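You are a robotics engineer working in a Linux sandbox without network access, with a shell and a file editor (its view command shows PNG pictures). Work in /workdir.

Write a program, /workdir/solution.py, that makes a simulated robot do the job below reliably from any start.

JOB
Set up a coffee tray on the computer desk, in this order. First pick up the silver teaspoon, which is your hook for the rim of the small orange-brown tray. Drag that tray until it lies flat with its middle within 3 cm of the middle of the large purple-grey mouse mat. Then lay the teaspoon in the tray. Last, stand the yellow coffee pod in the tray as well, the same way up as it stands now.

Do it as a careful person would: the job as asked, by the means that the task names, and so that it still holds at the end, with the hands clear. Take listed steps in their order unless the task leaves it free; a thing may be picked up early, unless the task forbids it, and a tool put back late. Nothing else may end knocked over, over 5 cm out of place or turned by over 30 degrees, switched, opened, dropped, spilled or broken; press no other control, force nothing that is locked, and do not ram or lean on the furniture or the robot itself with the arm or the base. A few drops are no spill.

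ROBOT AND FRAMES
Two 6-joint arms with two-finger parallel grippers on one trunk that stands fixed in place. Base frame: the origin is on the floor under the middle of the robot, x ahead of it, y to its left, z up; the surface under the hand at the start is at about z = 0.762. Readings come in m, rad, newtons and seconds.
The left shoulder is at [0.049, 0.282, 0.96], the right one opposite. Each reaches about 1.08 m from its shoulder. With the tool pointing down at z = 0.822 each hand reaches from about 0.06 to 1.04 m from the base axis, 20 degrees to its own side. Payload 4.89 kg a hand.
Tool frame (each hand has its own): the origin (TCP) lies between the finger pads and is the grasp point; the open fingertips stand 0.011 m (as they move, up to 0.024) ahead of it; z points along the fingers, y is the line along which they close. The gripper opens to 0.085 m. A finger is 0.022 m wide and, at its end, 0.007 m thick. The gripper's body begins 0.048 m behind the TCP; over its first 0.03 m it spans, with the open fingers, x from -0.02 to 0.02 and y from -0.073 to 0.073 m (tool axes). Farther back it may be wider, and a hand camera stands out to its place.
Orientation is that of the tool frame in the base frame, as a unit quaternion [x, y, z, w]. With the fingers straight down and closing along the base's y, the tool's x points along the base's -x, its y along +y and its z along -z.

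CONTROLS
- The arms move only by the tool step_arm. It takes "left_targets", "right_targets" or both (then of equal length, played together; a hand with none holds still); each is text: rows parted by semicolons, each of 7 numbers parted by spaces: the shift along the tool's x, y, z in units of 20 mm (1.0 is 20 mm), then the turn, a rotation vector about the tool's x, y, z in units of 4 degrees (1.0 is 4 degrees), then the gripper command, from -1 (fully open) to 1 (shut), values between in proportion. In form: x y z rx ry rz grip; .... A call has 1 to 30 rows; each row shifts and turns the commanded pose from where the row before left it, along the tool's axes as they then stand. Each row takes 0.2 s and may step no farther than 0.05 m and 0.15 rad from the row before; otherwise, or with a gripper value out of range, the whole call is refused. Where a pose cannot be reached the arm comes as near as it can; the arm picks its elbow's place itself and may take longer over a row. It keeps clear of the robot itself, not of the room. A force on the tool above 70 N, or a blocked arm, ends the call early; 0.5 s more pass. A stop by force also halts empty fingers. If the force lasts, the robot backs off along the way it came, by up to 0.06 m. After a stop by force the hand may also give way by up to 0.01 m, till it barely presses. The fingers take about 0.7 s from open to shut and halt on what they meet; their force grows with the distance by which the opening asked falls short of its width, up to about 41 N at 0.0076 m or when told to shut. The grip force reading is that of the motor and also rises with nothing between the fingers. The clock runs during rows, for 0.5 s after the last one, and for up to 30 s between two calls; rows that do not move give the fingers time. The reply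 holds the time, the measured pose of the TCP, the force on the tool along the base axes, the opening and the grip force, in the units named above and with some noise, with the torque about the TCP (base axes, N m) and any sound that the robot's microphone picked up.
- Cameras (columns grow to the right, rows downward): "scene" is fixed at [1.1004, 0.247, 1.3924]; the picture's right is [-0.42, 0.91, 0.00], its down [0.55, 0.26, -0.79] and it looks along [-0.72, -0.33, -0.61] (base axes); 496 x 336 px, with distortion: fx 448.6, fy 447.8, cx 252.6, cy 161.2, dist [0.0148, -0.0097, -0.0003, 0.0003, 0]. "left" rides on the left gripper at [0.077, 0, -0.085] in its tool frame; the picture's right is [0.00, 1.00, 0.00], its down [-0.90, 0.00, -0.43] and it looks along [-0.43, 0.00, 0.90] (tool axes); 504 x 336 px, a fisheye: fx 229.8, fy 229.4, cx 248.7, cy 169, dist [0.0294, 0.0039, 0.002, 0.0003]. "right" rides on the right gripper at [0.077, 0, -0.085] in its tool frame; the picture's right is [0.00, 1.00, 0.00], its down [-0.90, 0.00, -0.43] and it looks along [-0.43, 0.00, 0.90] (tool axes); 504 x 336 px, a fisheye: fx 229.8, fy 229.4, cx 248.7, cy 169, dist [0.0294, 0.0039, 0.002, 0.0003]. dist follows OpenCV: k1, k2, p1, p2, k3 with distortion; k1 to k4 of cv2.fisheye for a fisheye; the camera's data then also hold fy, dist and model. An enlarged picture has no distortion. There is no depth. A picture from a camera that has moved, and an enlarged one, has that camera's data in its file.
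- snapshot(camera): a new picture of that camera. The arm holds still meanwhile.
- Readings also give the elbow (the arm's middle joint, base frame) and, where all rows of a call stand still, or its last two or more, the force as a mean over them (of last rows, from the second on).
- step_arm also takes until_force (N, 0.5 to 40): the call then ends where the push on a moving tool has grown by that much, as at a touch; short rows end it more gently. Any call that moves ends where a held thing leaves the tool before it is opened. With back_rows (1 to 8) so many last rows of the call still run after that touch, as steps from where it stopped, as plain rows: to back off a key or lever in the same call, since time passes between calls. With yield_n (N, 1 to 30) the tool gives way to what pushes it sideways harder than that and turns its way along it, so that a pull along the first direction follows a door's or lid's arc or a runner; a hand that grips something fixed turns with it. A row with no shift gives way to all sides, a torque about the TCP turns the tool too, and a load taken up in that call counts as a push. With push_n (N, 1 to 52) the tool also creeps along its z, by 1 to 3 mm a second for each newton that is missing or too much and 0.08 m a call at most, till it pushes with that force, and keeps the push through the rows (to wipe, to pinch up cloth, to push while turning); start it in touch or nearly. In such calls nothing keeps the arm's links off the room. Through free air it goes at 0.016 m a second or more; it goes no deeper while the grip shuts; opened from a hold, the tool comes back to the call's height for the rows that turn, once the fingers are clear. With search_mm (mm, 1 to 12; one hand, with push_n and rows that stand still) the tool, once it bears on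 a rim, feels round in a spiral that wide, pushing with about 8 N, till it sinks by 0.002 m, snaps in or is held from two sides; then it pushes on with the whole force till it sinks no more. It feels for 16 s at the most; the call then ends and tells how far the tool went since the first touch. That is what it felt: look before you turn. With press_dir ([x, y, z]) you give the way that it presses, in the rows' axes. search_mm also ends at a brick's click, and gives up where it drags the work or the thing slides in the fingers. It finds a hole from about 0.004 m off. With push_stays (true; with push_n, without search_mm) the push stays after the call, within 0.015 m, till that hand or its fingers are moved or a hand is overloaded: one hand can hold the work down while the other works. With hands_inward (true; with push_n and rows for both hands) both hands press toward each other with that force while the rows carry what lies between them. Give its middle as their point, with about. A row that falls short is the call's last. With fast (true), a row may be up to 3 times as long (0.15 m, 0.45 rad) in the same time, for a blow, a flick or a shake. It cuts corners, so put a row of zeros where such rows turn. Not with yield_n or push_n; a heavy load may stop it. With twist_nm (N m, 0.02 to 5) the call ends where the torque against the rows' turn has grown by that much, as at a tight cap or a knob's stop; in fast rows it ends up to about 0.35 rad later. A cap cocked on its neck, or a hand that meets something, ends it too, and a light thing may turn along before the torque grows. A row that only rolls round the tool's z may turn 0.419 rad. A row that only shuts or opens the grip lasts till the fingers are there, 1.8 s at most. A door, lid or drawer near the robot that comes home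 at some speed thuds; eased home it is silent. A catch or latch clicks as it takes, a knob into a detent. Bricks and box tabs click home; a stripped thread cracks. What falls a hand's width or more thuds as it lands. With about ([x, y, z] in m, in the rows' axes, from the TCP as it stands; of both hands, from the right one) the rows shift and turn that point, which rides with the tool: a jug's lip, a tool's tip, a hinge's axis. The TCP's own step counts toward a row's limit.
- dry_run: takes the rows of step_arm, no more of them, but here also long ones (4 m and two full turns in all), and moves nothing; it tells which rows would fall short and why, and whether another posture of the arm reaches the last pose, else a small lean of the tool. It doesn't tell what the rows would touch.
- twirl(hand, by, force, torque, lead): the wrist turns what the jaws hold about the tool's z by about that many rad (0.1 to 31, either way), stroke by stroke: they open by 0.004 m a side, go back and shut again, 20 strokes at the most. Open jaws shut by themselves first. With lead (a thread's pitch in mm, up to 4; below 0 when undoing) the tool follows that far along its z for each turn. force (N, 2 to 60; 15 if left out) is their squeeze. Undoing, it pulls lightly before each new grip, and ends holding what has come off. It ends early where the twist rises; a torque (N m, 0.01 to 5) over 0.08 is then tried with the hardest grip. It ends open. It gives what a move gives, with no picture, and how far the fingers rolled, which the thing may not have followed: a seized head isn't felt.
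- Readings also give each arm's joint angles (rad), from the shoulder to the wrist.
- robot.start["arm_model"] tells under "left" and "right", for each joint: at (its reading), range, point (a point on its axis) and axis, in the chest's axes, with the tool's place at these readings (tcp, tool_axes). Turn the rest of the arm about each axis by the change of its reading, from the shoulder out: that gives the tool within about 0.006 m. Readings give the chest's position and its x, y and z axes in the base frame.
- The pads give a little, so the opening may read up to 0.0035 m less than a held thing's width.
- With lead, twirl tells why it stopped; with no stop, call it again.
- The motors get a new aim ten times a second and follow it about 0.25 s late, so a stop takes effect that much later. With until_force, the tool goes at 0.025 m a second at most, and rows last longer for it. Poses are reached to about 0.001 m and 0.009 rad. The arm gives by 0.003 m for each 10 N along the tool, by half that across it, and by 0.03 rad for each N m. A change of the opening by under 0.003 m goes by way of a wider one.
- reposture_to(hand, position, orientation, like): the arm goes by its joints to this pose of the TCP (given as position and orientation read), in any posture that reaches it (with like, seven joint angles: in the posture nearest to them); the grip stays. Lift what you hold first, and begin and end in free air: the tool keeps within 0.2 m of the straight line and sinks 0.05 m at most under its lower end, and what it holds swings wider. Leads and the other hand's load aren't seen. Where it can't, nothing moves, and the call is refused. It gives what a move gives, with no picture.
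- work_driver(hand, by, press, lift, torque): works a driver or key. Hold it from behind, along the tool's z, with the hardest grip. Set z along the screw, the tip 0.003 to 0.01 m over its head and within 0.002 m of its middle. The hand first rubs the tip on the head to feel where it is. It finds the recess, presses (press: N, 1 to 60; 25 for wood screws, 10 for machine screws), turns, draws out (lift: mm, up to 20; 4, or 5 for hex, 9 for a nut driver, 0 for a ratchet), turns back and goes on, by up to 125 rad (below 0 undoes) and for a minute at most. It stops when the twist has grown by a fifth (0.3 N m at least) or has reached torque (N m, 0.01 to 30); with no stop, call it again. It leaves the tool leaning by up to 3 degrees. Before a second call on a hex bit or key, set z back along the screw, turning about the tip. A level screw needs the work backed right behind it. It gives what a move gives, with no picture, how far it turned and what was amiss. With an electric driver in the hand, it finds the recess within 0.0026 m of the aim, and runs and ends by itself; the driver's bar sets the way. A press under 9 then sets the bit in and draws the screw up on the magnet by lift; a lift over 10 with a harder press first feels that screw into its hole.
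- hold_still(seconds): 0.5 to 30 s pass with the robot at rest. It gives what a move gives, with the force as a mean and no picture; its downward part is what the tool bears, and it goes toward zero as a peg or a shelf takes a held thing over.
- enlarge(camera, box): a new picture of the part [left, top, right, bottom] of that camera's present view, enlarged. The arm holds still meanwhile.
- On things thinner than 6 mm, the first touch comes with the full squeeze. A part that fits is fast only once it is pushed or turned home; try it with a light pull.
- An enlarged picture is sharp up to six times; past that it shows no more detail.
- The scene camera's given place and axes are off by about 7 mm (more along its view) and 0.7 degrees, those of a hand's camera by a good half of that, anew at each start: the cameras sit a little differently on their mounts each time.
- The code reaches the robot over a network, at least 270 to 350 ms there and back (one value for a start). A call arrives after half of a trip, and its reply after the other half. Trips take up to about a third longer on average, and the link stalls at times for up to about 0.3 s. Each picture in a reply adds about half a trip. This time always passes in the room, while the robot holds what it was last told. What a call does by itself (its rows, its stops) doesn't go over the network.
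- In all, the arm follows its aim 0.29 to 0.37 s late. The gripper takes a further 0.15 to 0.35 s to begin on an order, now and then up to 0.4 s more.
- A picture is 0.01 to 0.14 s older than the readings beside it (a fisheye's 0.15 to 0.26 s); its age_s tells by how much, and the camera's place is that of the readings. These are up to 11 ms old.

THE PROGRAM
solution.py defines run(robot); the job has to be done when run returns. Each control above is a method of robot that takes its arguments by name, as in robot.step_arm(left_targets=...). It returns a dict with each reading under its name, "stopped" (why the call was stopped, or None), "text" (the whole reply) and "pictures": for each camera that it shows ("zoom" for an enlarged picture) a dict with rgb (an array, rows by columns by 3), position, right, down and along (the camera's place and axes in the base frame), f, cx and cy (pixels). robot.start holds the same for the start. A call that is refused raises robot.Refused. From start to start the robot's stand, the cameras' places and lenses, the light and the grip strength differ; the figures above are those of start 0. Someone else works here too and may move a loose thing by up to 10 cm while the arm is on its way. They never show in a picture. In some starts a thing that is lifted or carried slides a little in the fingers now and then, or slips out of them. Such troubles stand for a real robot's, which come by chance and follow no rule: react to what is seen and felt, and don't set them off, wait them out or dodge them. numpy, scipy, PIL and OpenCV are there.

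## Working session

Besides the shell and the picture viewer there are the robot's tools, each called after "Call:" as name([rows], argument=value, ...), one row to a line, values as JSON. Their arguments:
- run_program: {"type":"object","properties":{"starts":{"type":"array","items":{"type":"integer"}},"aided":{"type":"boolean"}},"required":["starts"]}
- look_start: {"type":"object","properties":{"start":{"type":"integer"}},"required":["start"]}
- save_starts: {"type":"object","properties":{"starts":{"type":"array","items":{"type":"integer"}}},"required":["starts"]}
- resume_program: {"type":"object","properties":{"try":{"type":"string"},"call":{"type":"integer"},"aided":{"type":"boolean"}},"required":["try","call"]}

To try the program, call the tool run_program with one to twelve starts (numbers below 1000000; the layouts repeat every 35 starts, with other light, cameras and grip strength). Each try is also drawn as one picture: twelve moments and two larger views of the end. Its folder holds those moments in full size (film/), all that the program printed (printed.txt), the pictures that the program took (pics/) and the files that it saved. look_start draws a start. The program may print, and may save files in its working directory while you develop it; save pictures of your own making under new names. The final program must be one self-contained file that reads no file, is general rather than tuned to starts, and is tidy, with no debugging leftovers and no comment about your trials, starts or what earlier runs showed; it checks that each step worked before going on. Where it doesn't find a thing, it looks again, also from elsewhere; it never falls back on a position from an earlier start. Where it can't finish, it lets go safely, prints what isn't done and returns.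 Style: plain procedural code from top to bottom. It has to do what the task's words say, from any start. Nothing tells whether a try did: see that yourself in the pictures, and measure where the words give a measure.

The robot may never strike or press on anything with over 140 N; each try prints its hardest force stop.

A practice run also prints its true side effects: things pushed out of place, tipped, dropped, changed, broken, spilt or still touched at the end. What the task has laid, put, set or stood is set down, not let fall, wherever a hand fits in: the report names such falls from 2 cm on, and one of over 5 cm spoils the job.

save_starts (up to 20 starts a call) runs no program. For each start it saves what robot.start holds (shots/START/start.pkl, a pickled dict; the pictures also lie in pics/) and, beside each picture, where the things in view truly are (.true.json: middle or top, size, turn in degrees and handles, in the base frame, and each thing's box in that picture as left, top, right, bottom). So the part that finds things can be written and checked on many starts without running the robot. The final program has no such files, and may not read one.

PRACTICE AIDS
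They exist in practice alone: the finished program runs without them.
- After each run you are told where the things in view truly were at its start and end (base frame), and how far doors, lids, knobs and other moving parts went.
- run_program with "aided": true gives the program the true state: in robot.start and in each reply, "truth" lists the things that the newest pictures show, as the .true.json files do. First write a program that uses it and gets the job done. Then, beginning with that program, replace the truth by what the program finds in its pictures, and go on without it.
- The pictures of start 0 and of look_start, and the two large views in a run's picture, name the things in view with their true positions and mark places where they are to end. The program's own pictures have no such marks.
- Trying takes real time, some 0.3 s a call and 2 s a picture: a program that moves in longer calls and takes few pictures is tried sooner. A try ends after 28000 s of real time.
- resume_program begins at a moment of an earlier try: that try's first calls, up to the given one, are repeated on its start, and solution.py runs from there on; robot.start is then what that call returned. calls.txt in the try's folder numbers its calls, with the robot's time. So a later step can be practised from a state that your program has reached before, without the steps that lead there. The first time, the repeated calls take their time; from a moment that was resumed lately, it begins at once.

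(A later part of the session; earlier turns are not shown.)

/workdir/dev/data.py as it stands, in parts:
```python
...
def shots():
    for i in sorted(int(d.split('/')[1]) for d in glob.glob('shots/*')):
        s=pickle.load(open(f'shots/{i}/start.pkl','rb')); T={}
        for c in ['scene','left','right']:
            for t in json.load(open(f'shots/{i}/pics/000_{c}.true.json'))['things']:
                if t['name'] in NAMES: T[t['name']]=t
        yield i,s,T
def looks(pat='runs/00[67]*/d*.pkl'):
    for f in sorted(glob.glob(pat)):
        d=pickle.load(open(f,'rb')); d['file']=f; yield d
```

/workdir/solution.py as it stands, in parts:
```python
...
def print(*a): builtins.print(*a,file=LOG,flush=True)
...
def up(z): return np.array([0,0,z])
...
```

```bash
cd /workdir && cat > dev/main.py <<'E'
"""Set up the coffee tray with the left hand.

The teaspoon is picked up and hooked behind the tray's rim, and the tray is dragged to the
middle of the mouse mat. Then the spoon is laid in the tray and the pod is stood beside it.

Things are found by fitting their outlines to level top views made from the pictures.
A place is a point (x, y, 0) of the base frame. A pose of the hand is (position, heading, tilt):
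the heading is where its camera side points, and the tilt dips that side. Units are m and rad.
"""
from collections import namedtuple

import cv2
import numpy as np
from scipy.spatial.transform import Rotation

PI = np.pi
UP = np.array([0.0, 0.0, 1.0])

# The things. The spoon's figures run along it, from its middle toward the bowl.
MAT_TOP, MAT_HALF = 0.765, (0.22, 0.19)
TRAY_FLOOR, RIM_TOP, TRAY_HALF, WALL = MAT_TOP + 0.004, MAT_TOP + 0.015, (0.10, 0.065), 0.004
SPOON_TIP, BOWL_AT, BOWL_HALF, PINCH_AT = 0.07, 0.044, (0.023, 0.0145), -0.011
POD_RADIUS, POD_HEIGHT = 0.024, 0.039

# The hand.
OPEN = 0.085                # widest opening
FINGERTIP = 0.024           # shut fingertips stand this far ahead of the TCP
PINCH_DEPTH = 0.016         # a pinched handle lies this far ahead of the TCP
WRIST_RANGE = 3.02
HOVER = MAT_TOP + 0.095     # the fingers pass over every loose thing
CARRY = MAT_TOP + 0.058     # what they hold just passes over the rim

Found = namedtuple("Found", "place turn")

# The latest readings, the gripper command and the place of the left arm's first axis.
arm = {}


# ---------------------------------------------------------------- geometry

def wrap(angle):
    return (angle + PI) % (2 * PI) - PI


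def unit(angle):
    return np.array([np.cos(angle), np.sin(angle), 0.0])


def bearing(vector):
    return np.arctan2(vector[1], vector[0])


def apart(a, b):
    return np.hypot(a[0] - b[0], a[1] - b[1])


def turned(x, y, turn):
    return x * np.cos(turn) + y * np.sin(turn), y * np.cos(turn) - x * np.sin(turn)


def grid(middle, reach, cell):
    ticks = np.arange(-round(reach / cell), round(reach / cell) + 1) * cell
    return np.meshgrid(middle[0] + ticks, middle[1] + ticks)


def ramp(value, low, high):
    return np.clip((value - low) / (high - low), 0, 1)


# Outlines are signed distances in a thing's own axes, negative inside.

def mat_outline(u, v):
    return np.maximum(abs(u) - MAT_HALF[0], abs(v) - MAT_HALF[1])


def tray_outline(u, v):
    return np.maximum(abs(u) - TRAY_HALF[0], abs(v) - TRAY_HALF[1])


def bowl_outline(u, v):
    return (np.hypot((u - BOWL_AT) / BOWL_HALF[0], v / BOWL_HALF[1]) - 1) * 0.016


def handle_outline(u, v):
    return np.hypot(u - np.clip(u, -0.066, 0.012), v) - 0.003


def pod_outline(u, v):
    return np.hypot(u, v) - POD_RADIUS


def outside(outline, thing, x, y):
    """How far points lie outside a thing's outline."""
    return outline(*turned(x - thing.place[0], y - thing.place[1], thing.turn))


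# ---------------------------------------------------------------- pictures

def project(cam, points):
    """The pixels at which a camera sees points of the base frame."""
    rel = np.asarray(points, float) - cam["position"]
    x, y, z = rel @ cam["right"], rel @ cam["down"], rel @ cam["along"]
    k = cam["dist"]
    if cam["model"] == "fisheye":
        r = np.hypot(x, y) + 1e-9
        angle = np.arctan2(r, z)
        scale = angle * np.polyval([k[3], k[2], k[1], k[0], 1], angle ** 2) / r
    else:
        z = np.maximum(z, 1e-3)
        scale = np.polyval([k[4], k[1], k[0], 1], np.minimum((x * x + y * y) / z ** 2, 1.5)) / z
    return np.stack([cam["cx"] + cam["f"] * x * scale, cam["cy"] + cam["fy"] * y * scale], -1)


def masked(cam, name, readings):
    """A camera's picture with a mask that leaves out a hand camera's dark rim and its own gripper."""
    mask = np.ones(cam["rgb"].shape[:2], np.uint8)
    if name != "scene":
        rows, cols = np.indices(mask.shape)
        mask[np.hypot(cols - cam["cx"], rows - cam["cy"]) > 1.11 * cam["f"]] = 0
        axes = Rotation.from_quat(readings[name + "_orientation"]).as_matrix()
        gap = readings[name + "_gripper_width"] / 2 - 0.001
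        tip = FINGERTIP + 0.001 - 7.5 * gap ** 2
        finger = [(0.011, gap, tip), (0.011, gap + 0.011, tip), (0.018, gap, -0.05), (0.018, gap + 0.025, -0.05)]
        linkage = [(0.016, gap, -0.025), (0.016, gap + 0.025, -0.025), (0.025, 0.075, -0.08), (0.025, gap, -0.08)]
        body = [(0.016, 0, -0.048), (0.016, 0.04, -0.048), (0.04, 0.04, -0.08), (0.04, 0, -0.08)]
        for part in (finger, linkage, body):
            for side in (1, -1):
                corners = np.array([(sign * x, side * y, z) for x, y, z in part for sign in (1, -1)])
                pixels = project(cam, corners @ axes.T + readings[name + "_position"])
                cv2.fillConvexPoly(mask, cv2.convexHull(np.int32(pixels)), 0)
    return dict(cam, mask=mask)


def look(robot, name="left"):
    return masked(robot.snapshot(camera=name)["pictures"][name], name, arm["readings"])


def top_view(picture, middle, reach, cell, height):
    """A picture laid onto a level square at some height: its log colours, and where they are valid."""
    x, y = grid(middle, reach, cell)
    pixels = np.float32(project(picture, np.dstack([x, y, np.full_like(x, height)])))
    colour = cv2.remap(np.log(np.float32(picture["rgb"]) + 8), pixels, None, cv2.INTER_LINEAR,
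                       borderMode=cv2.BORDER_REPLICATE)
    return colour, np.float32(cv2.remap(picture["mask"], pixels, None, cv2.INTER_NEAREST))


def tints(colour):
    """Brightness, warmth (red over blue) and purpleness (red and blue over green) of log colours."""
    red, green, blue = cv2.split(colour)
    return green, red - blue, (red + blue) / 2 - green


def contrast(value, seen, sigma, scale):
    """A value against its surroundings, kept within +-1 so that no single edge outvotes an outline."""
    around = cv2.GaussianBlur(value * seen, (0, 0), sigma) / (cv2.GaussianBlur(seen, (0, 0), sigma) + 1e-6)
    return np.tanh((value - around) / scale) * seen


# ---------------------------------------------------------------- finding things

def template(outline, turn, size, cell, band):
    """Weights that are positive just inside an outline and negative just outside it."""
    distance = outline(*turned(*grid((0, 0), size, cell), turn)) / band
    weight = -distance * np.exp(-distance ** 2 / 2)
    return np.float32(weight / np.where(weight > 0, weight[weight > 0].sum(), -weight[weight < 0].sum()))


def match(likeness, outlines, size, middle, within, turns, cell, band):
    """The pose at which all the outlines together fit a likeness map best, and the score of that fit."""
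    view = np.float32(likeness(middle, within + size, cell))
    steps = round(within / cell)
    inner = slice(len(view) // 2 - steps, len(view) // 2 + steps + 1)
    best, best_score = None, -1.0
    for turn in turns:
        fits = [cv2.filter2D(view, -1, template(outline, turn, size, cell, band), borderType=cv2.BORDER_CONSTANT)
                for outline in outlines]
        _, score, _, (col, row) = cv2.minMaxLoc(np.maximum(fits, 0).prod(0)[inner, inner] ** (1 / len(fits)))
        if score > best_score:
            place = np.array([middle[0] + (col - steps) * cell, middle[1] + (row - steps) * cell, 0.0])
            best, best_score = Found(place, turn), score
    return best, best_score


def locate(likeness, outlines, size, middle, within, turn, swing, cell, least):
    """Search coarsely about a place and a turn, then finely. None if the fit scores under `least`."""
    step = 1.6 * cell / size
    turns = turn + np.arange(-swing, swing + step / 2, step)
    rough, _ = match(likeness, outlines, size, middle, within, turns, cell, 1.2 * cell)
    turns = rough.turn + np.linspace(-1.5, 1.5, 13) * step if swing else turns
    found, score = match(likeness, outlines, size, rough.place, 3 * cell, turns, cell / 2, 0.8 * cell)
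    return found if score >= least else None


def mat_colour(colour):
    light, warm, purple = tints(colour)
    return ramp(light, 3.7, 4.0) * ramp(warm, -0.25, -0.1) * ramp(purple, 0.04, 0.09)


def fit_mat(pictures, near, within, swing, cell):
    """The mat: more purple and darker than the desk around it."""
    def likeness(middle, reach, fine):
        total, count, sigma = 0, 0, 1.5 * cell / fine
        for picture in pictures:
            colour, seen = top_view(picture, middle, reach, fine, MAT_TOP)
            light = tints(colour)[0]
            total += contrast(mat_colour(colour), seen, sigma, 0.3)
            total += contrast(-light, seen * ramp(light, 3.7, 4.0), sigma, 0.12)
            count += seen
        return total / np.maximum(count, 1)
    return locate(likeness, [mat_outline], 0.31, near.place, within, near.turn, swing, cell, 0.55)


def find_mat(pictures):
    """The mat, anywhere in front of the robot: fitted about the largest patch of its colour."""
    ahead, reach, cell = (0.55, 0.0), 0.75, 0.01
    views = [top_view(picture, ahead, reach, cell, MAT_TOP) for picture in pictures]
    share = sum(mat_colour(colour) * seen for colour, seen in views) / np.maximum(sum(seen for _, seen in views), 1)
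    best = cv2.GaussianBlur(share, (0, 0), 0.1 / cell, borderType=cv2.BORDER_CONSTANT).argmax()
    x, y = grid(ahead, reach, cell)
    return fit_mat(pictures, Found((x.flat[best], y.flat[best]), 0.0), 0.13, PI / 2, 0.006)


def find_tray(picture, near, within, swing):
    """The tray: warm in colour, but not yellow, right up to its rim."""
    def likeness(middle, reach, cell):
        colour, seen = top_view(picture, middle, reach, cell, RIM_TOP - 0.002)
        _, warm, purple = tints(colour)
        return contrast(ramp(warm, 0.15, 0.7) * ramp(purple, -0.25, -0.1), seen, 0.008 / cell, 0.15)
    return locate(likeness, [tray_outline], 0.135, near.place, within, near.turn, swing, 0.003, 0.55)


def find_spoon(picture, things, near, within, swing):
    """The spoon: full of reflections and unlike the ground around it, away from the tray's rim."""
    def likeness(middle, reach, cell):
        colour, seen = top_view(picture, middle, reach, 0.001, MAT_TOP + 0.008)
        busy = cv2.morphologyEx(tints(colour)[0], cv2.MORPH_GRADIENT, np.ones((3, 3)))
        x, y = grid(middle, reach, cell)
        colour, seen, busy = (cv2.resize(a, x.shape, interpolation=cv2.INTER_AREA) for a in (colour, seen, busy))
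        ground = cv2.medianBlur(np.uint8(colour * 45), 2 * round(0.03 / cell) + 1) / np.float32(45)
        light, warm, _ = tints(colour - ground)
        off_mat = outside(mat_outline, things["mat"], x, y)
        plain = busy[(seen > 0.99) & (off_mat < 0)]
        usual = np.median(plain) if plain.size else 0.1
        odd = ramp(busy / (usual + 0.03), 1.2, 3) + ramp(np.hypot(light, 1.5 * np.minimum(warm, 0)), 0.15, 0.7)
        neutral = ramp(-warm, -0.3, -0.1) * ramp(tints(colour)[2], -0.25, -0.1)
        likely = np.where(off_mat < 0, 1, 0.7 * ramp(tints(ground)[0], 4.2, 4.6) * (off_mat < 0.1))
        off_rim = abs(outside(tray_outline, things["tray"], x, y)) > 0.008
        return odd / 2 * neutral * likely * off_rim * (seen > 0.99)
    return locate(likeness, [bowl_outline, handle_outline], 0.078, near.place, within, near.turn, swing, 0.002, 0.21)


def find_pod(picture, near, within):
    """The pod: a yellow disc at the height of its lid."""
    def likeness(middle, reach, cell):
        colour, seen = top_view(picture, middle, reach, cell, MAT_TOP + POD_HEIGHT + 0.002)
        _, warm, purple = tints(colour)
        return ramp(-purple, 0.0, 0.15) * ramp(warm, 0.1, 0.4) * seen
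    return locate(likeness, [pod_outline], 0.035, near.place, within, 0.0, 0.0, 0.002, 0.25)


def pod_is_upright(picture, pod):
    """Whether the pod's print, which is on its lid, faces up."""
    colour, seen = top_view(picture, pod.place, 0.014, 0.001, MAT_TOP + POD_HEIGHT + 0.002)
    light = tints(colour)[0]
    return np.std(light - cv2.GaussianBlur(light, (0, 0), 4)) > 0.05


# ---------------------------------------------------------------- moving

def attitude(heading, tilt):
    level = np.column_stack([unit(heading), unit(heading - PI / 2), -UP])
    return level @ Rotation.from_rotvec([0, -tilt, 0]).as_matrix()


def present_pose():
    """The left hand's pose, with the heading counted in the turns that the wrist has really made."""
    readings = arm["readings"]
    axes = Rotation.from_quat(readings["left_orientation"]).as_matrix()
    joints = readings["left_joint angles"]
    wound = PI + joints[6] - joints[0]
    heading = wound + wrap(bearing(axes[:, 1]) + PI / 2 - wound)
    return np.array(readings["left_position"]), heading, np.arctan2(-axes[2, 0], -axes[2, 2])


def homeward(place):
    """The heading from a place toward the left arm's base."""
    return bearing(arm["base"] - place)


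def wrist_heading(position, heading):
    """The same heading within the wrist's range, or the nearest to it; a small change never unwinds the wrist."""
    out = position - arm["base"]
    middle = PI + bearing(out) + np.arcsin(min(1, 0.133 / np.hypot(out[0], out[1])))
    present = present_pose()[1]
    wound = present + wrap(heading - present) - middle
    return middle + np.clip(wound if abs(wound) < WRIST_RANGE + 0.2 else wrap(wound), -WRIST_RANGE, WRIST_RANGE)


def rows_through(way, step, turn):
    """Rows for step_arm that lead from the present pose through the poses of `way`."""
    position, heading, tilt = present_pose()
    axes = Rotation.from_quat(arm["readings"]["left_orientation"]).as_matrix()
    rows = []
    for goal, goal_heading, goal_tilt in way:
        shift, swing, dip = goal - position, wrist_heading(goal, goal_heading) - heading, goal_tilt - tilt
        count = int(max(np.linalg.norm(shift) / step, np.hypot(swing, dip) / turn)) + 1
        for i in range(1, count + 1):
            after = attitude(heading + swing * i / count, tilt + dip * i / count)
            rotation = Rotation.from_matrix(axes.T @ after).as_rotvec()
            rows.append([*(axes.T @ shift / count / 0.02), *(np.degrees(rotation) / 4), arm["grip"]])
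            axes = after
        position, heading, tilt = goal, heading + swing, goal_tilt
    return rows


def as_text(rows):
    return "; ".join(" ".join(f"{value:.4f}" for value in row) for row in rows)


def go(robot, *way, step=0.03, **stop):
    """Move the left hand through some poses. True if it got to the last one."""
    rows = rows_through(way, step, 0.13)
    for first in range(0, len(rows), 30):
        arm["readings"] = robot.step_arm(left_targets=as_text(rows[first:first + 30]), **stop)
        if arm["readings"]["stopped"]:
            return False
    return np.linalg.norm(present_pose()[0] - way[-1][0]) < 0.01


def reachable(robot, *way):
    return "every row" in robot.dry_run(left_targets=as_text(rows_through(way, 0.15, 0.6)))["text"]


def at_height(height):
    """The present pose, moved straight up or down to a height."""
    position, heading, tilt = present_pose()
    return np.array([position[0], position[1], height]), heading, tilt


def feel_down(robot, pose, force):
    """Creep down toward a pose until something is touched."""
    go(robot, pose, step=0.0015, until_force=force)


def set_opening(width):
    """Choose the opening for the coming moves."""
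    arm["grip"] = 1 - 2 * width / OPEN


def grip(robot, width):
    """Open or shut the fingers where the hand is."""
    set_opening(width)
    arm["readings"] = robot.step_arm(left_targets=as_text([[0, 0, 0, 0, 0, 0, arm["grip"]]]))


def holding():
    """Whether something keeps the fingers from closing as far as they are told to."""
    return arm["readings"]["left_gripper_width"] > (1 - arm["grip"]) / 2 * OPEN + (0.0012 if arm["grip"] == 1 else 0.003)


def park_right_hand(robot):
    """Draw the right hand in toward its own base, then swing it aside."""
    readings = arm["readings"]
    base = np.array(readings["chest position"]) + robot.start["arm_model"]["right"]["point"][0]
    position = np.array(readings["right_position"])
    axes = Rotation.from_quat(readings["right_orientation"]).as_matrix()
    rows = []
    for goal in (base + 0.33 * unit(bearing(position - base)) + (position[2] - base[2]) * UP,
                 base + 0.30 * unit(-0.3) + 0.16 * UP):
        count = int(np.linalg.norm(goal - position) / 0.04) + 1
        rows += [[*(axes.T @ (goal - position) / count / 0.02), 0, 0, 0, -1]] * count
        position = goal
    arm["readings"] = robot.step_arm(right_targets=as_text(rows))


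def let_go(robot):
    """Set down whatever is in the hand where it is, and lift the hand clear."""
    if holding():
        position, heading, _ = present_pose()
        go(robot, (position, heading, 0.0))
        feel_down(robot, at_height(MAT_TOP + FINGERTIP), 5)
        grip(robot, arm["readings"]["left_gripper_width"] + 0.015)
    go(robot, at_height(max(HOVER, present_pose()[0][2])))


# ---------------------------------------------------------------- looking over the desk

def first_look(robot):
    """Find the mat with all three cameras, again with the right hand parked, and with the left one turned."""
    start = robot.start
    pictures = [masked(picture, name, start) for name, picture in start["pictures"].items()]
    park_right_hand(robot)
    position, heading, _ = present_pose()
    for swing in (0.0, 0.6, -0.6, 0.0):
        mat = find_mat(pictures)
        if mat:
            return mat
        go(robot, (position, heading + swing, 0.0))
        pictures = [look(robot, "left"), look(robot, "scene")]
    return None


def survey(robot, things):
    """Find all the things afresh from high over the mat, and from two more places if any is missing."""
    things.update(tray=None, spoon=None, pod=None, upright=False)
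    set_opening(OPEN)
    heading = homeward(things["mat"].place)
    for aside, height in ((0.0, 0.295), (-0.07, 0.25), (0.05, 0.25)):
        place = things["mat"].place + 0.025 * unit(heading) + aside * unit(heading + PI / 2)
        level = max(HOVER, present_pose()[0][2])
        go(robot, at_height(level), (place + level * UP, heading, 0.0), (place + (MAT_TOP + height) * UP, heading, 0.0))
        picture = look(robot)
        mat = things["mat"] = fit_mat([picture], things["mat"], 0.04, 0.06, 0.004) or things["mat"]
        things["tray"] = things["tray"] or find_tray(picture, mat, 0.25, PI / 2)
        if things["tray"] and not things["spoon"]:
            things["spoon"] = find_spoon(picture, things, mat, 0.28, PI)
        if not things["upright"]:
            things["pod"] = find_pod(picture, mat, 0.3)
            things["upright"] = bool(things["pod"]) and pod_is_upright(picture, things["pod"])
        if things["spoon"] and things["upright"]:
            break


def tray_is_placed(things, tolerance):
    return bool(things["tray"]) and apart(things["tray"].place, things["mat"].place) < tolerance


def spoon_is_in_tray(things):
    spoon = things["spoon"]
    if not spoon:
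        return False
    ends = spoon.place + np.outer([-SPOON_TIP, SPOON_TIP], unit(spoon.turn))
    return outside(tray_outline, things["tray"], ends[:, 0], ends[:, 1]).max() < -0.002


def pod_is_in_tray(things):
    if not (things["tray"] and things["upright"]):
        return False
    return outside(tray_outline, things["tray"], *things["pod"].place[:2]) < -0.015


# ---------------------------------------------------------------- the spoon

def plan_pinch(things):
    """Where to pinch the handle so that the fingers miss the rim and the pod: place, heading, opening, lever."""
    spoon = things["spoon"]
    heading = wrist_heading(spoon.place, spoon.turn)
    along, across = unit(heading), unit(heading + PI / 2)
    # The jaws' middle line runs through the bowl, so closing swings the handle and does not roll the spoon.
    bowl = spoon.place + BOWL_AT * unit(spoon.turn)
    best, best_room = None, -np.inf
    for opening in (0.034, 0.022):
        for at in (PINCH_AT, 0.002, -0.025, -0.04):
            for aside in (0.0, 0.005, -0.005):
                place = bowl + (at - BOWL_AT) * along + aside * across
                room = 0.003
                for side in (1, -1):
                    x, y, _ = np.transpose([place + u * along + side * (opening / 2 + v) * across
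                                            for u in (-0.011, 0.011) for v in (0, 0.008)])
                    rim = outside(tray_outline, things["tray"], x, y)
                    room = min(room, max(rim.min(), -WALL - rim.max()))
                    if things["pod"]:
                        room = min(room, outside(pod_outline, things["pod"], x, y).min() - 0.005)
                if room > best_room:
                    best, best_room = (place, heading, opening, SPOON_TIP - at), room
    return best


def take_spoon(robot, things):
    """Pinch the handle from above, the bowl under the camera. Gives the length from pinch to tip, or None."""
    for _ in range(5):
        place, heading, opening, _ = plan_pinch(things)
        set_opening(opening)
        if not go(robot, at_height(HOVER), (place + HOVER * UP, heading, 0.0)):
            return None
        picture = look(robot)
        expected = things["spoon"]
        spoon = find_spoon(picture, things, expected, 0.11, PI)
        if not spoon:
            return None
        things["spoon"] = spoon
        if apart(spoon.place, expected.place) > 0.02 or abs(wrap(spoon.turn - expected.turn)) > 0.2:
            continue
        place, heading, opening, lever = plan_pinch(things)
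        set_opening(opening)
        if go(robot, (place + (RIM_TOP + FINGERTIP) * UP, heading, 0.0), until_force=4):
            if not find_spoon(look(robot), things, spoon, 0.006, 0.1):
                continue
            feel_down(robot, (place + (MAT_TOP + FINGERTIP - 0.008) * UP, heading, 0.0), 3)
        touch = present_pose()[0][2]
        if touch > RIM_TOP + FINGERTIP + 0.005:
            continue
        go(robot, at_height(touch + 0.002))
        grip(robot, 0.0)
        if holding():
            go(robot, at_height(CARRY), step=0.015)
        if holding():
            return lever
    return None


def lay_spoon(robot, things, lever):
    """Lay the spoon lengthwise in the half of the tray that is nearer to the robot."""
    tray = things["tray"]
    across = unit(tray.turn + PI / 2)
    middle = tray.place + 0.02 * across * np.sign(across @ unit(homeward(tray.place)))
    position, present, _ = present_pose()
    for heading in sorted((tray.turn, tray.turn + PI), key=lambda h: abs(wrap(h - present))):
        place = middle + (SPOON_TIP - lever) * unit(heading)
        over = (place + position[2] * UP, heading, 0.0)
        down = (place + (TRAY_FLOOR + FINGERTIP + 0.002) * UP, heading, 0.0)
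        if reachable(robot, over, down):
            if not (go(robot, over) and holding()):
                return False
            # The force allows for a sagged spoon being turned level again by the tray's floor.
            go(robot, down, step=0.003, until_force=10)
            laid = holding()
            grip(robot, 0.022)
            go(robot, at_height(HOVER))
            return laid
    return False


# ---------------------------------------------------------------- the tray

def hook_pose(place, height, heading, tilt, lever, sag):
    """The pose that puts the front of the bowl over a place, with the spoon's tip at a height."""
    tip = np.array([lever * np.cos(sag), 0, PINCH_DEPTH + lever * np.sin(sag)])
    return place + 0.012 * unit(heading) + height * UP - attitude(heading, tilt) @ tip, heading, tilt


def pull_line(things, direction):
    """Start and end of the hook's way that moves the tray along one of its axes to the mat's middle."""
    tray = things["tray"]
    quarter = round(wrap(direction - tray.turn) / (PI / 2))
    normal = unit(tray.turn + quarter * PI / 2)
    wall = tray.place + (TRAY_HALF[quarter % 2] - WALL - 0.012) * normal
    return wall - 0.02 * normal, wall + ((things["mat"].place - tray.place) @ normal) * normal


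def plan_pull(robot, things, lever, sag):
    """The direction of the next pull, and a heading and tilt in which the arm can make it."""
    tray = things["tray"]
    needed = things["mat"].place - tray.place
    home = unit(homeward(tray.place))
    # A tray at the back comes forward first, so that the hand stays away from what stands behind it.
    direction = max((tray.turn + quarter * PI / 2 for quarter in range(4)),
                    key=lambda d: needed @ unit(d) + (needed @ unit(d) > 0.02) * (home @ unit(d) > 0.7))
    start, end = pull_line(things, direction)
    for skew in np.radians([0, 15, -15, 30, -30, 45, -45, 60, -60]):
        for slope in np.radians([36, 28]):
            heading, tilt = direction + skew, np.clip(slope - sag, 0.1, 0.75)
            way = [hook_pose(place, height, heading, tilt, lever, sag) for place, height in
                   ((start, RIM_TOP + 0.02), (start, TRAY_FLOOR), (end, TRAY_FLOOR), (end, RIM_TOP + 0.02))]
            if reachable(robot, *way):
                return direction, heading, tilt
    return None


def update_tray(robot, things):
    """Look for the tray again with the spoon in hand. Gives how far it is from where it was, or None."""
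    tray = find_tray(look(robot), things["tray"], 0.12, 0.7)
    if not tray:
        return None
    moved = apart(tray.place, things["tray"].place) + 0.05 * abs(tray.turn - things["tray"].turn)
    things["tray"] = tray
    return moved


def drag_tray(robot, things, lever):
    """Hook the spoon behind the rim and pull the tray, along one axis at a time, to the mat's middle."""
    home = homeward(things["mat"].place)
    lookout = things["mat"].place - 0.025 * unit(home)
    sag, misses = 0.05, 0
    for _ in range(7):
        go(robot, (lookout + (CARRY + lever * np.sin(max(sag, 0))) * UP, home, 0.0))
        if not holding():
            return False
        update_tray(robot, things)
        if tray_is_placed(things, 0.012):
            return True
        plan = misses < 2 and plan_pull(robot, things, lever, sag)
        if not plan:
            return False
        direction, heading, tilt = plan
        start, end = pull_line(things, direction)
        if not (go(robot, hook_pose(start, RIM_TOP + 0.02, heading, tilt, lever, sag)) and holding()):
            continue
        moved = update_tray(robot, things)
        if moved is None or moved > 0.018:
            continue

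        # The spoon may have turned in the fingers: touching the tray's floor tells where its tip is.
        start, end = pull_line(things, direction)
        feel_down(robot, hook_pose(start, TRAY_FLOOR - 0.007, heading, tilt, lever, min(sag, 0)), 2.5)
        drop = present_pose()[0][2] - PINCH_DEPTH * np.cos(tilt) - TRAY_FLOOR
        sag = np.arcsin(np.clip(drop / lever, 0, 1)) - tilt
        before = things["tray"].place
        if holding():
            go(robot, hook_pose(start, TRAY_FLOOR + 0.003, heading, tilt, lever, sag),
               hook_pose(end, TRAY_FLOOR + 0.003, heading, tilt, lever, sag), step=0.005, until_force=12)
            back = present_pose()[0] - 0.008 * unit(direction)
            go(robot, (back, heading, tilt), (back + 0.028 * UP, heading, tilt), step=0.01)
        if not holding():
            return False
        update_tray(robot, things)
        misses += (things["tray"].place - before) @ unit(direction) < 0.3 * (apart(start, end) - 0.02)
    return False


# ---------------------------------------------------------------- the pod

def pod_spot(things):
    """The place in the tray that is farthest from its walls and from the spoon."""
    tray, spoon = things["tray"], things["spoon"]
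    x, y = grid(tray.place, TRAY_HALF[0], 0.003)
    room = np.min([-WALL - outside(tray_outline, tray, x, y), outside(bowl_outline, spoon, x, y),
                   outside(handle_outline, spoon, x, y)], 0)
    best = np.argmax(room - 0.03 * np.hypot(x - tray.place[0], y - tray.place[1]))
    return np.array([x.flat[best], y.flat[best], 0.0])


def take_pod(robot, things):
    """Grip the pod by its flange from above and lift it just over the height of the rim."""
    set_opening(OPEN)
    low = MAT_TOP + POD_HEIGHT - 0.001
    for _ in range(5):
        expected = things["pod"]
        for skew in np.radians([0, 30, -30, 60, -60, 90, -90]):
            heading = homeward(things["mat"].place) + skew
            way = [at_height(HOVER + 0.02), (expected.place + (HOVER + 0.02) * UP, heading, 0.0)]
            if reachable(robot, *way, (expected.place + low * UP, heading, 0.0),
                         (pod_spot(things) + low * UP, heading, 0.0)):
                break
        if not go(robot, *way):
            return False
        pod = find_pod(look(robot), expected, 0.12)
        if not pod:
            return False
        things["pod"] = pod
        if apart(pod.place, expected.place) > 0.015:
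            continue
        if not go(robot, (pod.place + low * UP, heading, 0.0), until_force=4) or not find_pod(look(robot), pod, 0.008):
            continue
        grip(robot, 2 * POD_RADIUS - 0.008)
        if holding():
            go(robot, at_height(low + 0.026), step=0.015)
        if holding():
            return True
        grip(robot, OPEN)
    return False


def stand_pod(robot, things):
    """Carry the pod over the tray, make sure that the tray is still there, and set the pod down."""
    position, heading, _ = present_pose()
    spot = pod_spot(things)
    if not (go(robot, (spot + position[2] * UP, heading, 0.0), step=0.02) and holding()):
        return False
    moved = update_tray(robot, things)
    if moved is None or moved > 0.02:
        return False
    feel_down(robot, (spot + (MAT_TOP + POD_HEIGHT - 0.008) * UP, heading, 0.0), 3)
    stood = holding()
    grip(robot, 2 * POD_RADIUS + 0.02)
    go(robot, at_height(HOVER + 0.02))
    return stood


# ---------------------------------------------------------------- the job

def do_job(robot, left_to_do):
    """Do the first step that a fresh survey shows to be open, until none is. Keeps `left_to_do` up to date."""
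    things = {"mat": first_look(robot)}
    if not things["mat"]:
        print("The mouse mat was not found.")
        return
    spoon_laid = pod_stood = False
    for rounds_left in range(9, -1, -1):
        survey(robot, things)
        tray_done = tray_is_placed(things, 0.022)
        spoon_done = spoon_laid and spoon_is_in_tray(things)
        pod_done = pod_stood and pod_is_in_tray(things)
        left_to_do[:] = [step for step, done in zip(STEPS, (tray_done, spoon_done, pod_done)) if not done]
        if not left_to_do or not rounds_left:
            return
        if not (tray_done and spoon_done):
            spoon_laid = False
            lever = things["spoon"] and take_spoon(robot, things)
            if lever:
                drag_tray(robot, things, lever)
                spoon_laid = holding() and lay_spoon(robot, things, lever)
        elif things["upright"]:
            pod_stood = take_pod(robot, things) and stand_pod(robot, things)
        let_go(robot)


STEPS = ("drag the tray to the middle of the mat", "lay the teaspoon in the tray", "stand the pod in the tray")


def run(robot):
    start = robot.start
    base = np.array(start["chest position"]) + start["arm_model"]["left"]["point"][0]
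    arm.update(readings=start, grip=-1.0, base=base * [1, 1, 0])
    left_to_do = list(STEPS)
    try:
        do_job(robot, left_to_do)
    except robot.Refused as refusal:
        print("The robot refused a call:", refusal)
        let_go(robot)
    print("Not done: " + "; ".join(left_to_do) + "." if left_to_do else "The coffee tray is set up.")
E
cat > dev/hook.py <<'E'


# ================= development logging (not part of the final program) =================
import pickle as _pk, sys as _sys
_LOG=open('log.txt','w'); _D={'T':{},'n':0,'last':{}}
def _log(*a): print(*a,file=_LOG,flush=True)
_NAMES={'teaspoon':'spoon','pod tray':'tray','mouse mat':'mat','coffee pod':'pod'}
def _caller():
    f=_sys._getframe(2)
    while f.f_code.co_name in ('look','go','grip','feel_down','update_tray','reachable','step_arm','snapshot','dry_run','locate','w','<listcomp>','fit_mat'): f=f.f_back
    return f.f_code.co_name
def _truth(r):
    for t in r.get('truth') or []:
        if t['name'] in _NAMES:
            k=t['name']; _D['T'][k]=t; o=_D['last'].get(k)
            if o is None or np.linalg.norm(np.subtract(t['centre'],o['centre']))>0.003 or abs(t['yaw']-o['yaw'])>2 or abs(t['tilt']-o['tilt'])>2:
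                _D['last'][k]=t; extra=''
                if k=='teaspoon' and arm['grip']==1:
                    p=np.array(arm['readings']['left_position']); R=Rotation.from_quat(arm['readings']['left_orientation']).as_matrix()
                    c=R.T@(t['centre']-p); h=R.T@(t['handles'][0]-p) if t.get('handles') else c
                    extra='in hand c %s handle %s'%(np.round(c*1000),np.round(h*1000))
                _log('      TRUE',_NAMES[k],t['centre'],t['yaw'],t['tilt'],extra)
class _Proxy:
    def __init__(s,r): s.r=r; s.start=r.start; s.Refused=r.Refused
    def step_arm(s,**k):
        r=s.r.step_arm(**k); old=arm['readings']; arm['readings']=r; p,h,t=present_pose()
        extra=[l for l in r['text'].split('\n') if not l.startswith(('left_','right','chest','clock','left joint'))]
        _log('%s %.0fs'%(_caller(),r['clock']),np.round(p,3),'h%.0f t%.0f'%(np.degrees(h),np.degrees(t)),'F',r['left_force'],'w%.4f'%r['left_gripper_width'],r['left_gripper_force'],str(extra)[:160] if extra else '')
        return r
    def dry_run(s,**k):
        r=s.r.dry_run(**k)
        if 'every row' not in r['text']: _log('   dry no:',r['text'][:110].replace('\n',' '))
        return r
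    def snapshot(s,**k):
        r=s.r.snapshot(**k); _truth(r); tag=_caller()
        now={a:v for a,v in arm['readings'].items() if a not in('pictures','truth','text','arm_model')}
        _pk.dump({'cam':r['pictures'][k['camera']],'truth':dict(_D['T']),'seen':[t['name'] for t in r.get('truth') or []],'now':now,'tag':tag,'name':k['camera']},open('d%02d_%s.pkl'%(_D['n'],tag),'wb')); _D['n']+=1
        return r
_match=match
def match(*a):
    r=_match(*a); _D['score']=r[1]; _D['found']=r[0]; return r
def _wrapf(fn,name,per):
    def w(*a):
        r=fn(*a); f=_D['found']; t=_D['T'].get(name); e=''
        if t: e='err %s %.1f'%(np.round((f.place[:2]-t['centre'][:2])*1000),(np.degrees(f.turn)-t['yaw']+per/2)%per-per/2)
        _log('   d%02d'%(_D['n']-1),_NAMES[name],'OK' if r else 'NONE',np.round(f.place[:2],3),'%.0f s %.2f'%(np.degrees(f.turn),_D['score']),e)
        return r
    return w
fit_mat=_wrapf(fit_mat,'mouse mat',180); find_tray=_wrapf(find_tray,'pod tray',180); find_spoon=_wrapf(find_spoon,'teaspoon',360); find_pod=_wrapf(find_pod,'coffee pod',0.01)
_hp=plan_pull
def plan_pull(robot,things,lever,sag):
    r=_hp(robot,things,lever,sag); _log('   PULL',r and np.round(np.degrees(r)),'sag %.1f lever %.3f'%(np.degrees(sag),lever)); return r
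_run=run
def run(robot):
    arm['grip']=-1; _truth(robot.start); _run(_Proxy(robot))
E
cat > dev/build.sh <<'E'
#!/bin/sh
cd /workdir; cat dev/main.py dev/hook.py $1 > solution.py; python -m py_compile solution.py
E
chmod +x dev/build.sh; dev/build.sh; python - <<'E'
import sys; sys.path.insert(0,'dev')
from main import *; from data import *
import main
v=[]
for d in looks():
    if d['name']=='left' and d['tag'] in('over','laid','end','relook','overpod'):
        p=masked(d['cam'],'left',d['now']); t=d['truth']['coffee pod']
        f=find_pod(p,Found(np.array(t['centre']),0),0.05)
        c,_=top_view(p,f.place,0.014,0.001,MAT_TOP+POD_HEIGHT+0.002); l=tints(c)[0]
        v.append(round(float(np.std(l-cv2.GaussianBlur(l,(0,0),4))),2))
print(v)
for i,s,T in shots():
    m=find_mat([masked(p,k,s) for k,p in s['pictures'].items()])
    if not m or apart(m.place,T['mouse mat']['centre'])>0.015: print(i,m)
E
```

```text
[0.2, 0.19, 0.32, 0.17, 0.18, 0.18, 0.28, 0.16, 0.15, 0.15, 0.25, 0.14, 0.11, 0.11, 0.11, 0.11, 0.19, 0.11, 0.12, 0.12, 0.21, 0.11, 0.12, 0.13, 0.11, 0.17, 0.18, 0.29, 0.15]
12 Found(place=array([0.396, 0.371, 0.   ]), turn=np.float64(-1.5553124558271545))
15 Found(place=array([0.605, 0.017, 0.   ]), turn=np.float64(0.7982359312696222))
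```

Call:
run_program(starts=[0,1,5], aided=true)

```text
start 0: the program ran to its end; ended at 145 s after 61 calls; force stops 0; side effects: none; picture: runs/010_start0/film.png
truly, at the start (base frame, m): teaspoon middle [0.431, -0.134, 0.772], turned -45.0 degrees; pod tray middle [0.633, -0.18, 0.772], turned -135.0 degrees; mouse mat middle [0.593, -0.064, 0.763], turned -134.0 degrees; coffee pod middle [0.633, 0.124, 0.784], turned -135.0 degrees; desk lamp cord middle [0.437, -0.396, 0.842]; decimal point key middle [0.748, 0.181, 0.787], slid to -0.0 (shut 0.0, open 0.004); number pad zero key middle [0.766, 0.203, 0.787], slid to -0.0 (shut 0.0, open 0.004); number pad enter key middle [0.75, 0.154, 0.787], slid to -0.0 (shut 0.0, open 0.004); number pad three key middle [0.762, 0.169, 0.787], slid to -0.0 (shut 0.0, open 0.004); number pad two key middle [0.774, 0.183, 0.787], slid to -0.0 (shut 0.0, open 0.004); right arrow key middle [0.788, 0.228, 0.787], slid to -0.0 (shut 0.0, open 0.004); number pad one key middle [0.787, 0.197, 0.787], slid to -0.0 (shut 0.0, open 0.004); number pad six key middle [0.776, 0.156, 0.787], slid to -0.0 (shut 0.0, open 0.004); down arrow key middle [0.801, 0.242, 0.787], slid to -0.0 (shut 0.0, open 0.004); number pad five key middle [0.789, 0.171, 0.787], slid to -0.0 (shut 0.0, open 0.004); number pad four key middle [0.801, 0.185, 0.787], slid to -0.0 (shut 0.0, open 0.004)
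truly, at the end (base frame, m): teaspoon middle [0.584, -0.048, 0.776], turned -134.0 degrees; pod tray middle [0.597, -0.061, 0.772], turned -134.0 degrees; mouse mat middle [0.593, -0.064, 0.763], turned -134.0 degrees; coffee pod middle [0.613, -0.083, 0.788], turned -135.0 degrees; desk lamp cord middle [0.437, -0.396, 0.842]; corner studio speaker middle [0.467, -0.812, 1.197], turned -177.0 degrees; ballpoint pen middle [0.772, -0.21, 0.838], turned -135.0 degrees; ballpoint pen middle [0.793, -0.189, 0.838], turned -135.0 degrees; ballpoint pen middle [0.779, -0.239, 0.838], turned -135.0 degrees; ballpoint pen middle [0.8, -0.218, 0.838], turned -135.0 degrees; desk lamp middle [0.561, -0.39, 0.995], turned -135.0 degrees; ballpoint pen middle [0.822, -0.196, 0.838], turned -135.0 degrees; trinket pot lid middle [0.732, -0.293, 0.84], turned -135.0 degrees; ballpoint pen middle [0.808, -0.246, 0.838], turned -135.0 degrees; computer glass door middle [0.731, -0.393, 1.044], turned to 0.0 degrees (shut 0.0, open 100.0); ballpoint pen middle [0.829, -0.225, 0.838], turned -135.0 degrees
truly, parts that move: decimal point key slides from 0 (shut) to 4 (open) mm: -0 at the start, -0 to -0 on the way, -0 at the end; number pad zero key slides from 0 (shut) to 4 (open) mm: -0 at the start, -0 to -0 on the way, -0 at the end; number pad enter key slides from 0 (shut) to 4 (open) mm: -0 at the start, -0 to -0 on the way, -0 at the end; number pad three key slides from 0 (shut) to 4 (open) mm: -0 at the start, -0 to -0 on the way, -0 at the end; number pad two key slides from 0 (shut) to 4 (open) mm: -0 at the start, -0 to -0 on the way, -0 at the end; right arrow key slides from 0 (shut) to 4 (open) mm: -0 at the start, -0 to -0 on the way, -0 at the end; number pad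 one key slides from 0 (shut) to 4 (open) mm: -0 at the start, -0 to -0 on the way, -0 at the end; number pad six key slides from 0 (shut) to 4 (open) mm: -0 at the start, -0 to -0 on the way, -0 at the end
The coffee tray is set up.

start 1: the program ran to its end; ended at 129 s after 56 calls; force stops 0; side effects: none; picture: runs/010_start1/film.png
truly, at the start (base frame, m): teaspoon middle [0.35, 0.21, 0.772], turned 0.0 degrees; pod tray middle [0.525, 0.32, 0.772], turned -90.0 degrees; mouse mat middle [0.415, 0.374, 0.763], turned -89.0 degrees; coffee pod middle [0.31, 0.535, 0.784], turned -90.0 degrees; desk lamp cord middle [0.539, 0.029, 0.842]; plus key middle [0.409, 0.642, 0.787], slid to -0.0 (shut 0.0, open 0.004); subtract key middle [0.428, 0.643, 0.787], slid to -0.0 (shut 0.0, open 0.004); number pad enter key middle [0.371, 0.639, 0.787], slid to -0.0 (shut 0.0, open 0.004); number pad nine key middle [0.408, 0.661, 0.787], slid to -0.0 (shut 0.0, open 0.004); number pad six key middle [0.389, 0.659, 0.787], slid to -0.0 (shut 0.0, open 0.004); multiply key middle [0.427, 0.662, 0.787], slid to -0.0 (shut 0.0, open 0.004); number pad three key middle [0.37, 0.658, 0.787], slid to -0.0 (shut 0.0, open 0.004); decimal point key middle [0.351, 0.657, 0.787], slid to -0.0 (shut 0.0, open 0.004); number pad eight key middle [0.406, 0.68, 0.787], slid to -0.0 (shut 0.0, open 0.004); number pad five key middle [0.387, 0.678, 0.787], slid to -0.0 (shut 0.0, open 0.004); divide key middle [0.425, 0.681, 0.787], slid to -0.0 (shut 0.0, open 0.004)
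truly, at the end (base frame, m): teaspoon middle [0.395, 0.38, 0.776], turned 88.0 degrees; pod tray middle [0.416, 0.377, 0.772], turned -92.0 degrees; mouse mat middle [0.415, 0.375, 0.763], turned -89.0 degrees; coffee pod middle [0.436, 0.389, 0.788], turned -90.0 degrees; ballpoint pen middle [0.644, 0.397, 0.838], turned -90.0 degrees; ballpoint pen middle [0.644, 0.427, 0.838], turned -90.0 degrees; ballpoint pen middle [0.67, 0.382, 0.838], turned -90.0 degrees; ballpoint pen middle [0.67, 0.412, 0.838], turned -90.0 degrees; ballpoint pen middle [0.67, 0.442, 0.838], turned -90.0 degrees; number pad enter key middle [0.371, 0.639, 0.787], slid to -0.0 (shut 0.0, open 0.004); trinket pot lid middle [0.675, 0.31, 0.84], turned -90.0 degrees; plus key middle [0.409, 0.642, 0.787], slid to -0.0 (shut 0.0, open 0.004); subtract key middle [0.428, 0.643, 0.787], slid to -0.0 (shut 0.0, open 0.004); ballpoint pen middle [0.696, 0.397, 0.838], turned -90.0 degrees; ballpoint pen middle [0.696, 0.427, 0.838], turned -90.0 degrees; pen cup middle [0.67, 0.412, 0.812], turned -90.0 degrees
truly, parts that move: plus key slides from 0 (shut) to 4 (open) mm: -0 at the start, -0 to -0 on the way, -0 at the end; subtract key slides from 0 (shut) to 4 (open) mm: -0 at the start, -0 to -0 on the way, -0 at the end; number pad enter key slides from 0 (shut) to 4 (open) mm: -0 at the start, -0 to -0 on the way, -0 at the end; number pad nine key slides from 0 (shut) to 4 (open) mm: -0 at the start, -0 to -0 on the way, -0 at the end; number pad six key slides from 0 (shut) to 4 (open) mm: -0 at the start, -0 to -0 on the way, -0 at the end; multiply key slides from 0 (shut) to 4 (open) mm: -0 at the start, -0 to -0 on the way, -0 at the end; number pad three key slides from 0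 (shut) to 4 (open) mm: -0 at the start, -0 to -0 on the way, -0 at the end; decimal point key slides from 0 (shut) to 4 (open) mm: -0 at the start, -0 to -0 on the way, -0 at the end
The coffee tray is set up.

start 5: the program ran to its end; ended at 258 s after 116 calls; force stops 0; side effects: none; picture: runs/010_start5/film.png
truly, at the start (base frame, m): teaspoon middle [0.431, -0.064, 0.772], turned -45.0 degrees; pod tray middle [0.633, -0.109, 0.772], turned -135.0 degrees; mouse mat middle [0.593, 0.007, 0.763], turned -134.0 degrees; coffee pod middle [0.633, 0.195, 0.784], turned -135.0 degrees; desk lamp cord middle [0.437, -0.325, 0.842]; desk lamp middle [0.561, -0.319, 0.995], turned -135.0 degrees; desk lamp button middle [0.552, -0.353, 0.779], slid to -0.0 (shut 0.0, open 0.003); computer glass door middle [0.731, -0.323, 1.044], turned to 0.0 degrees (shut 0.0, open 100.0); trinket pot lid middle [0.732, -0.223, 0.84], turned -135.0 degrees; number pad enter key middle [0.75, 0.225, 0.787], slid to -0.0 (shut 0.0, open 0.004); decimal point key middle [0.748, 0.252, 0.787], slid to -0.0 (shut 0.0, open 0.004); number pad three key middle [0.762, 0.239, 0.787], slid to -0.0 (shut 0.0, open 0.004); trinket pot middle [0.732, -0.223, 0.791], turned -135.0 degrees; number pad zero key middle [0.766, 0.273, 0.787], slid to -0.0 (shut 0.0, open 0.004); number pad six key middle [0.776, 0.227, 0.787], slid to -0.0 (shut 0.0, open 0.004); number pad two key middle [0.774, 0.254, 0.787], slid to -0.0 (shut 0.0, open 0.004)
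truly, at the end (base frame, m): teaspoon middle [0.579, 0.021, 0.776], turned -152.0 degrees; pod tray middle [0.588, -0.002, 0.772], turned -150.0 degrees; mouse mat middle [0.593, 0.007, 0.763], turned -134.0 degrees; coffee pod middle [0.615, -0.012, 0.788], turned -135.0 degrees; corner studio speaker middle [0.467, -0.741, 1.197], turned -177.0 degrees; ballpoint pen middle [0.772, -0.139, 0.838], turned -135.0 degrees; ballpoint pen middle [0.793, -0.118, 0.838], turned -135.0 degrees; desk lamp cord middle [0.437, -0.325, 0.842]; ballpoint pen middle [0.779, -0.168, 0.838], turned -135.0 degrees; ballpoint pen middle [0.8, -0.147, 0.838], turned -135.0 degrees; ballpoint pen middle [0.822, -0.125, 0.838], turned -135.0 degrees; trinket pot lid middle [0.732, -0.223, 0.84], turned -135.0 degrees; desk lamp middle [0.561, -0.319, 0.995], turned -135.0 degrees; computer glass door middle [0.731, -0.323, 1.044], turned to 0.0 degrees (shut 0.0, open 100.0); ballpoint pen middle [0.808, -0.176, 0.838], turned -135.0 degrees; number pad enter key middle [0.75, 0.225, 0.787], slid to -0.0 (shut 0.0, open 0.004)
truly, parts that move: desk lamp button slides from 0 (shut) to 3 (open) mm: -0 at the start, -0 to -0 on the way, -0 at the end; computer glass door turns from 0 (shut) to 100 (open) degrees: 0 at the start, 0 to 0 on the way, 0 at the end; number pad enter key slides from 0 (shut) to 4 (open) mm: -0 at the start, -0 to -0 on the way, -0 at the end; decimal point key slides from 0 (shut) to 4 (open) mm: -0 at the start, -0 to -0 on the way, -0 at the end; number pad three key slides from 0 (shut) to 4 (open) mm: -0 at the start, -0 to -0 on the way, -0 at the end; number pad zero key slides from 0 (shut) to 4 (open) mm: -0 at the start, -0 to -0 on the way, -0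 at the end; number pad six key slides from 0 (shut) to 4 (open) mm: -0 at the start, -0 to -0 on the way, -0 at the end; number pad two key slides from 0 (shut) to 4 (open) mm: -0 at the start, -0 to -0 on the way, -0 at the end
The coffee tray is set up.
```

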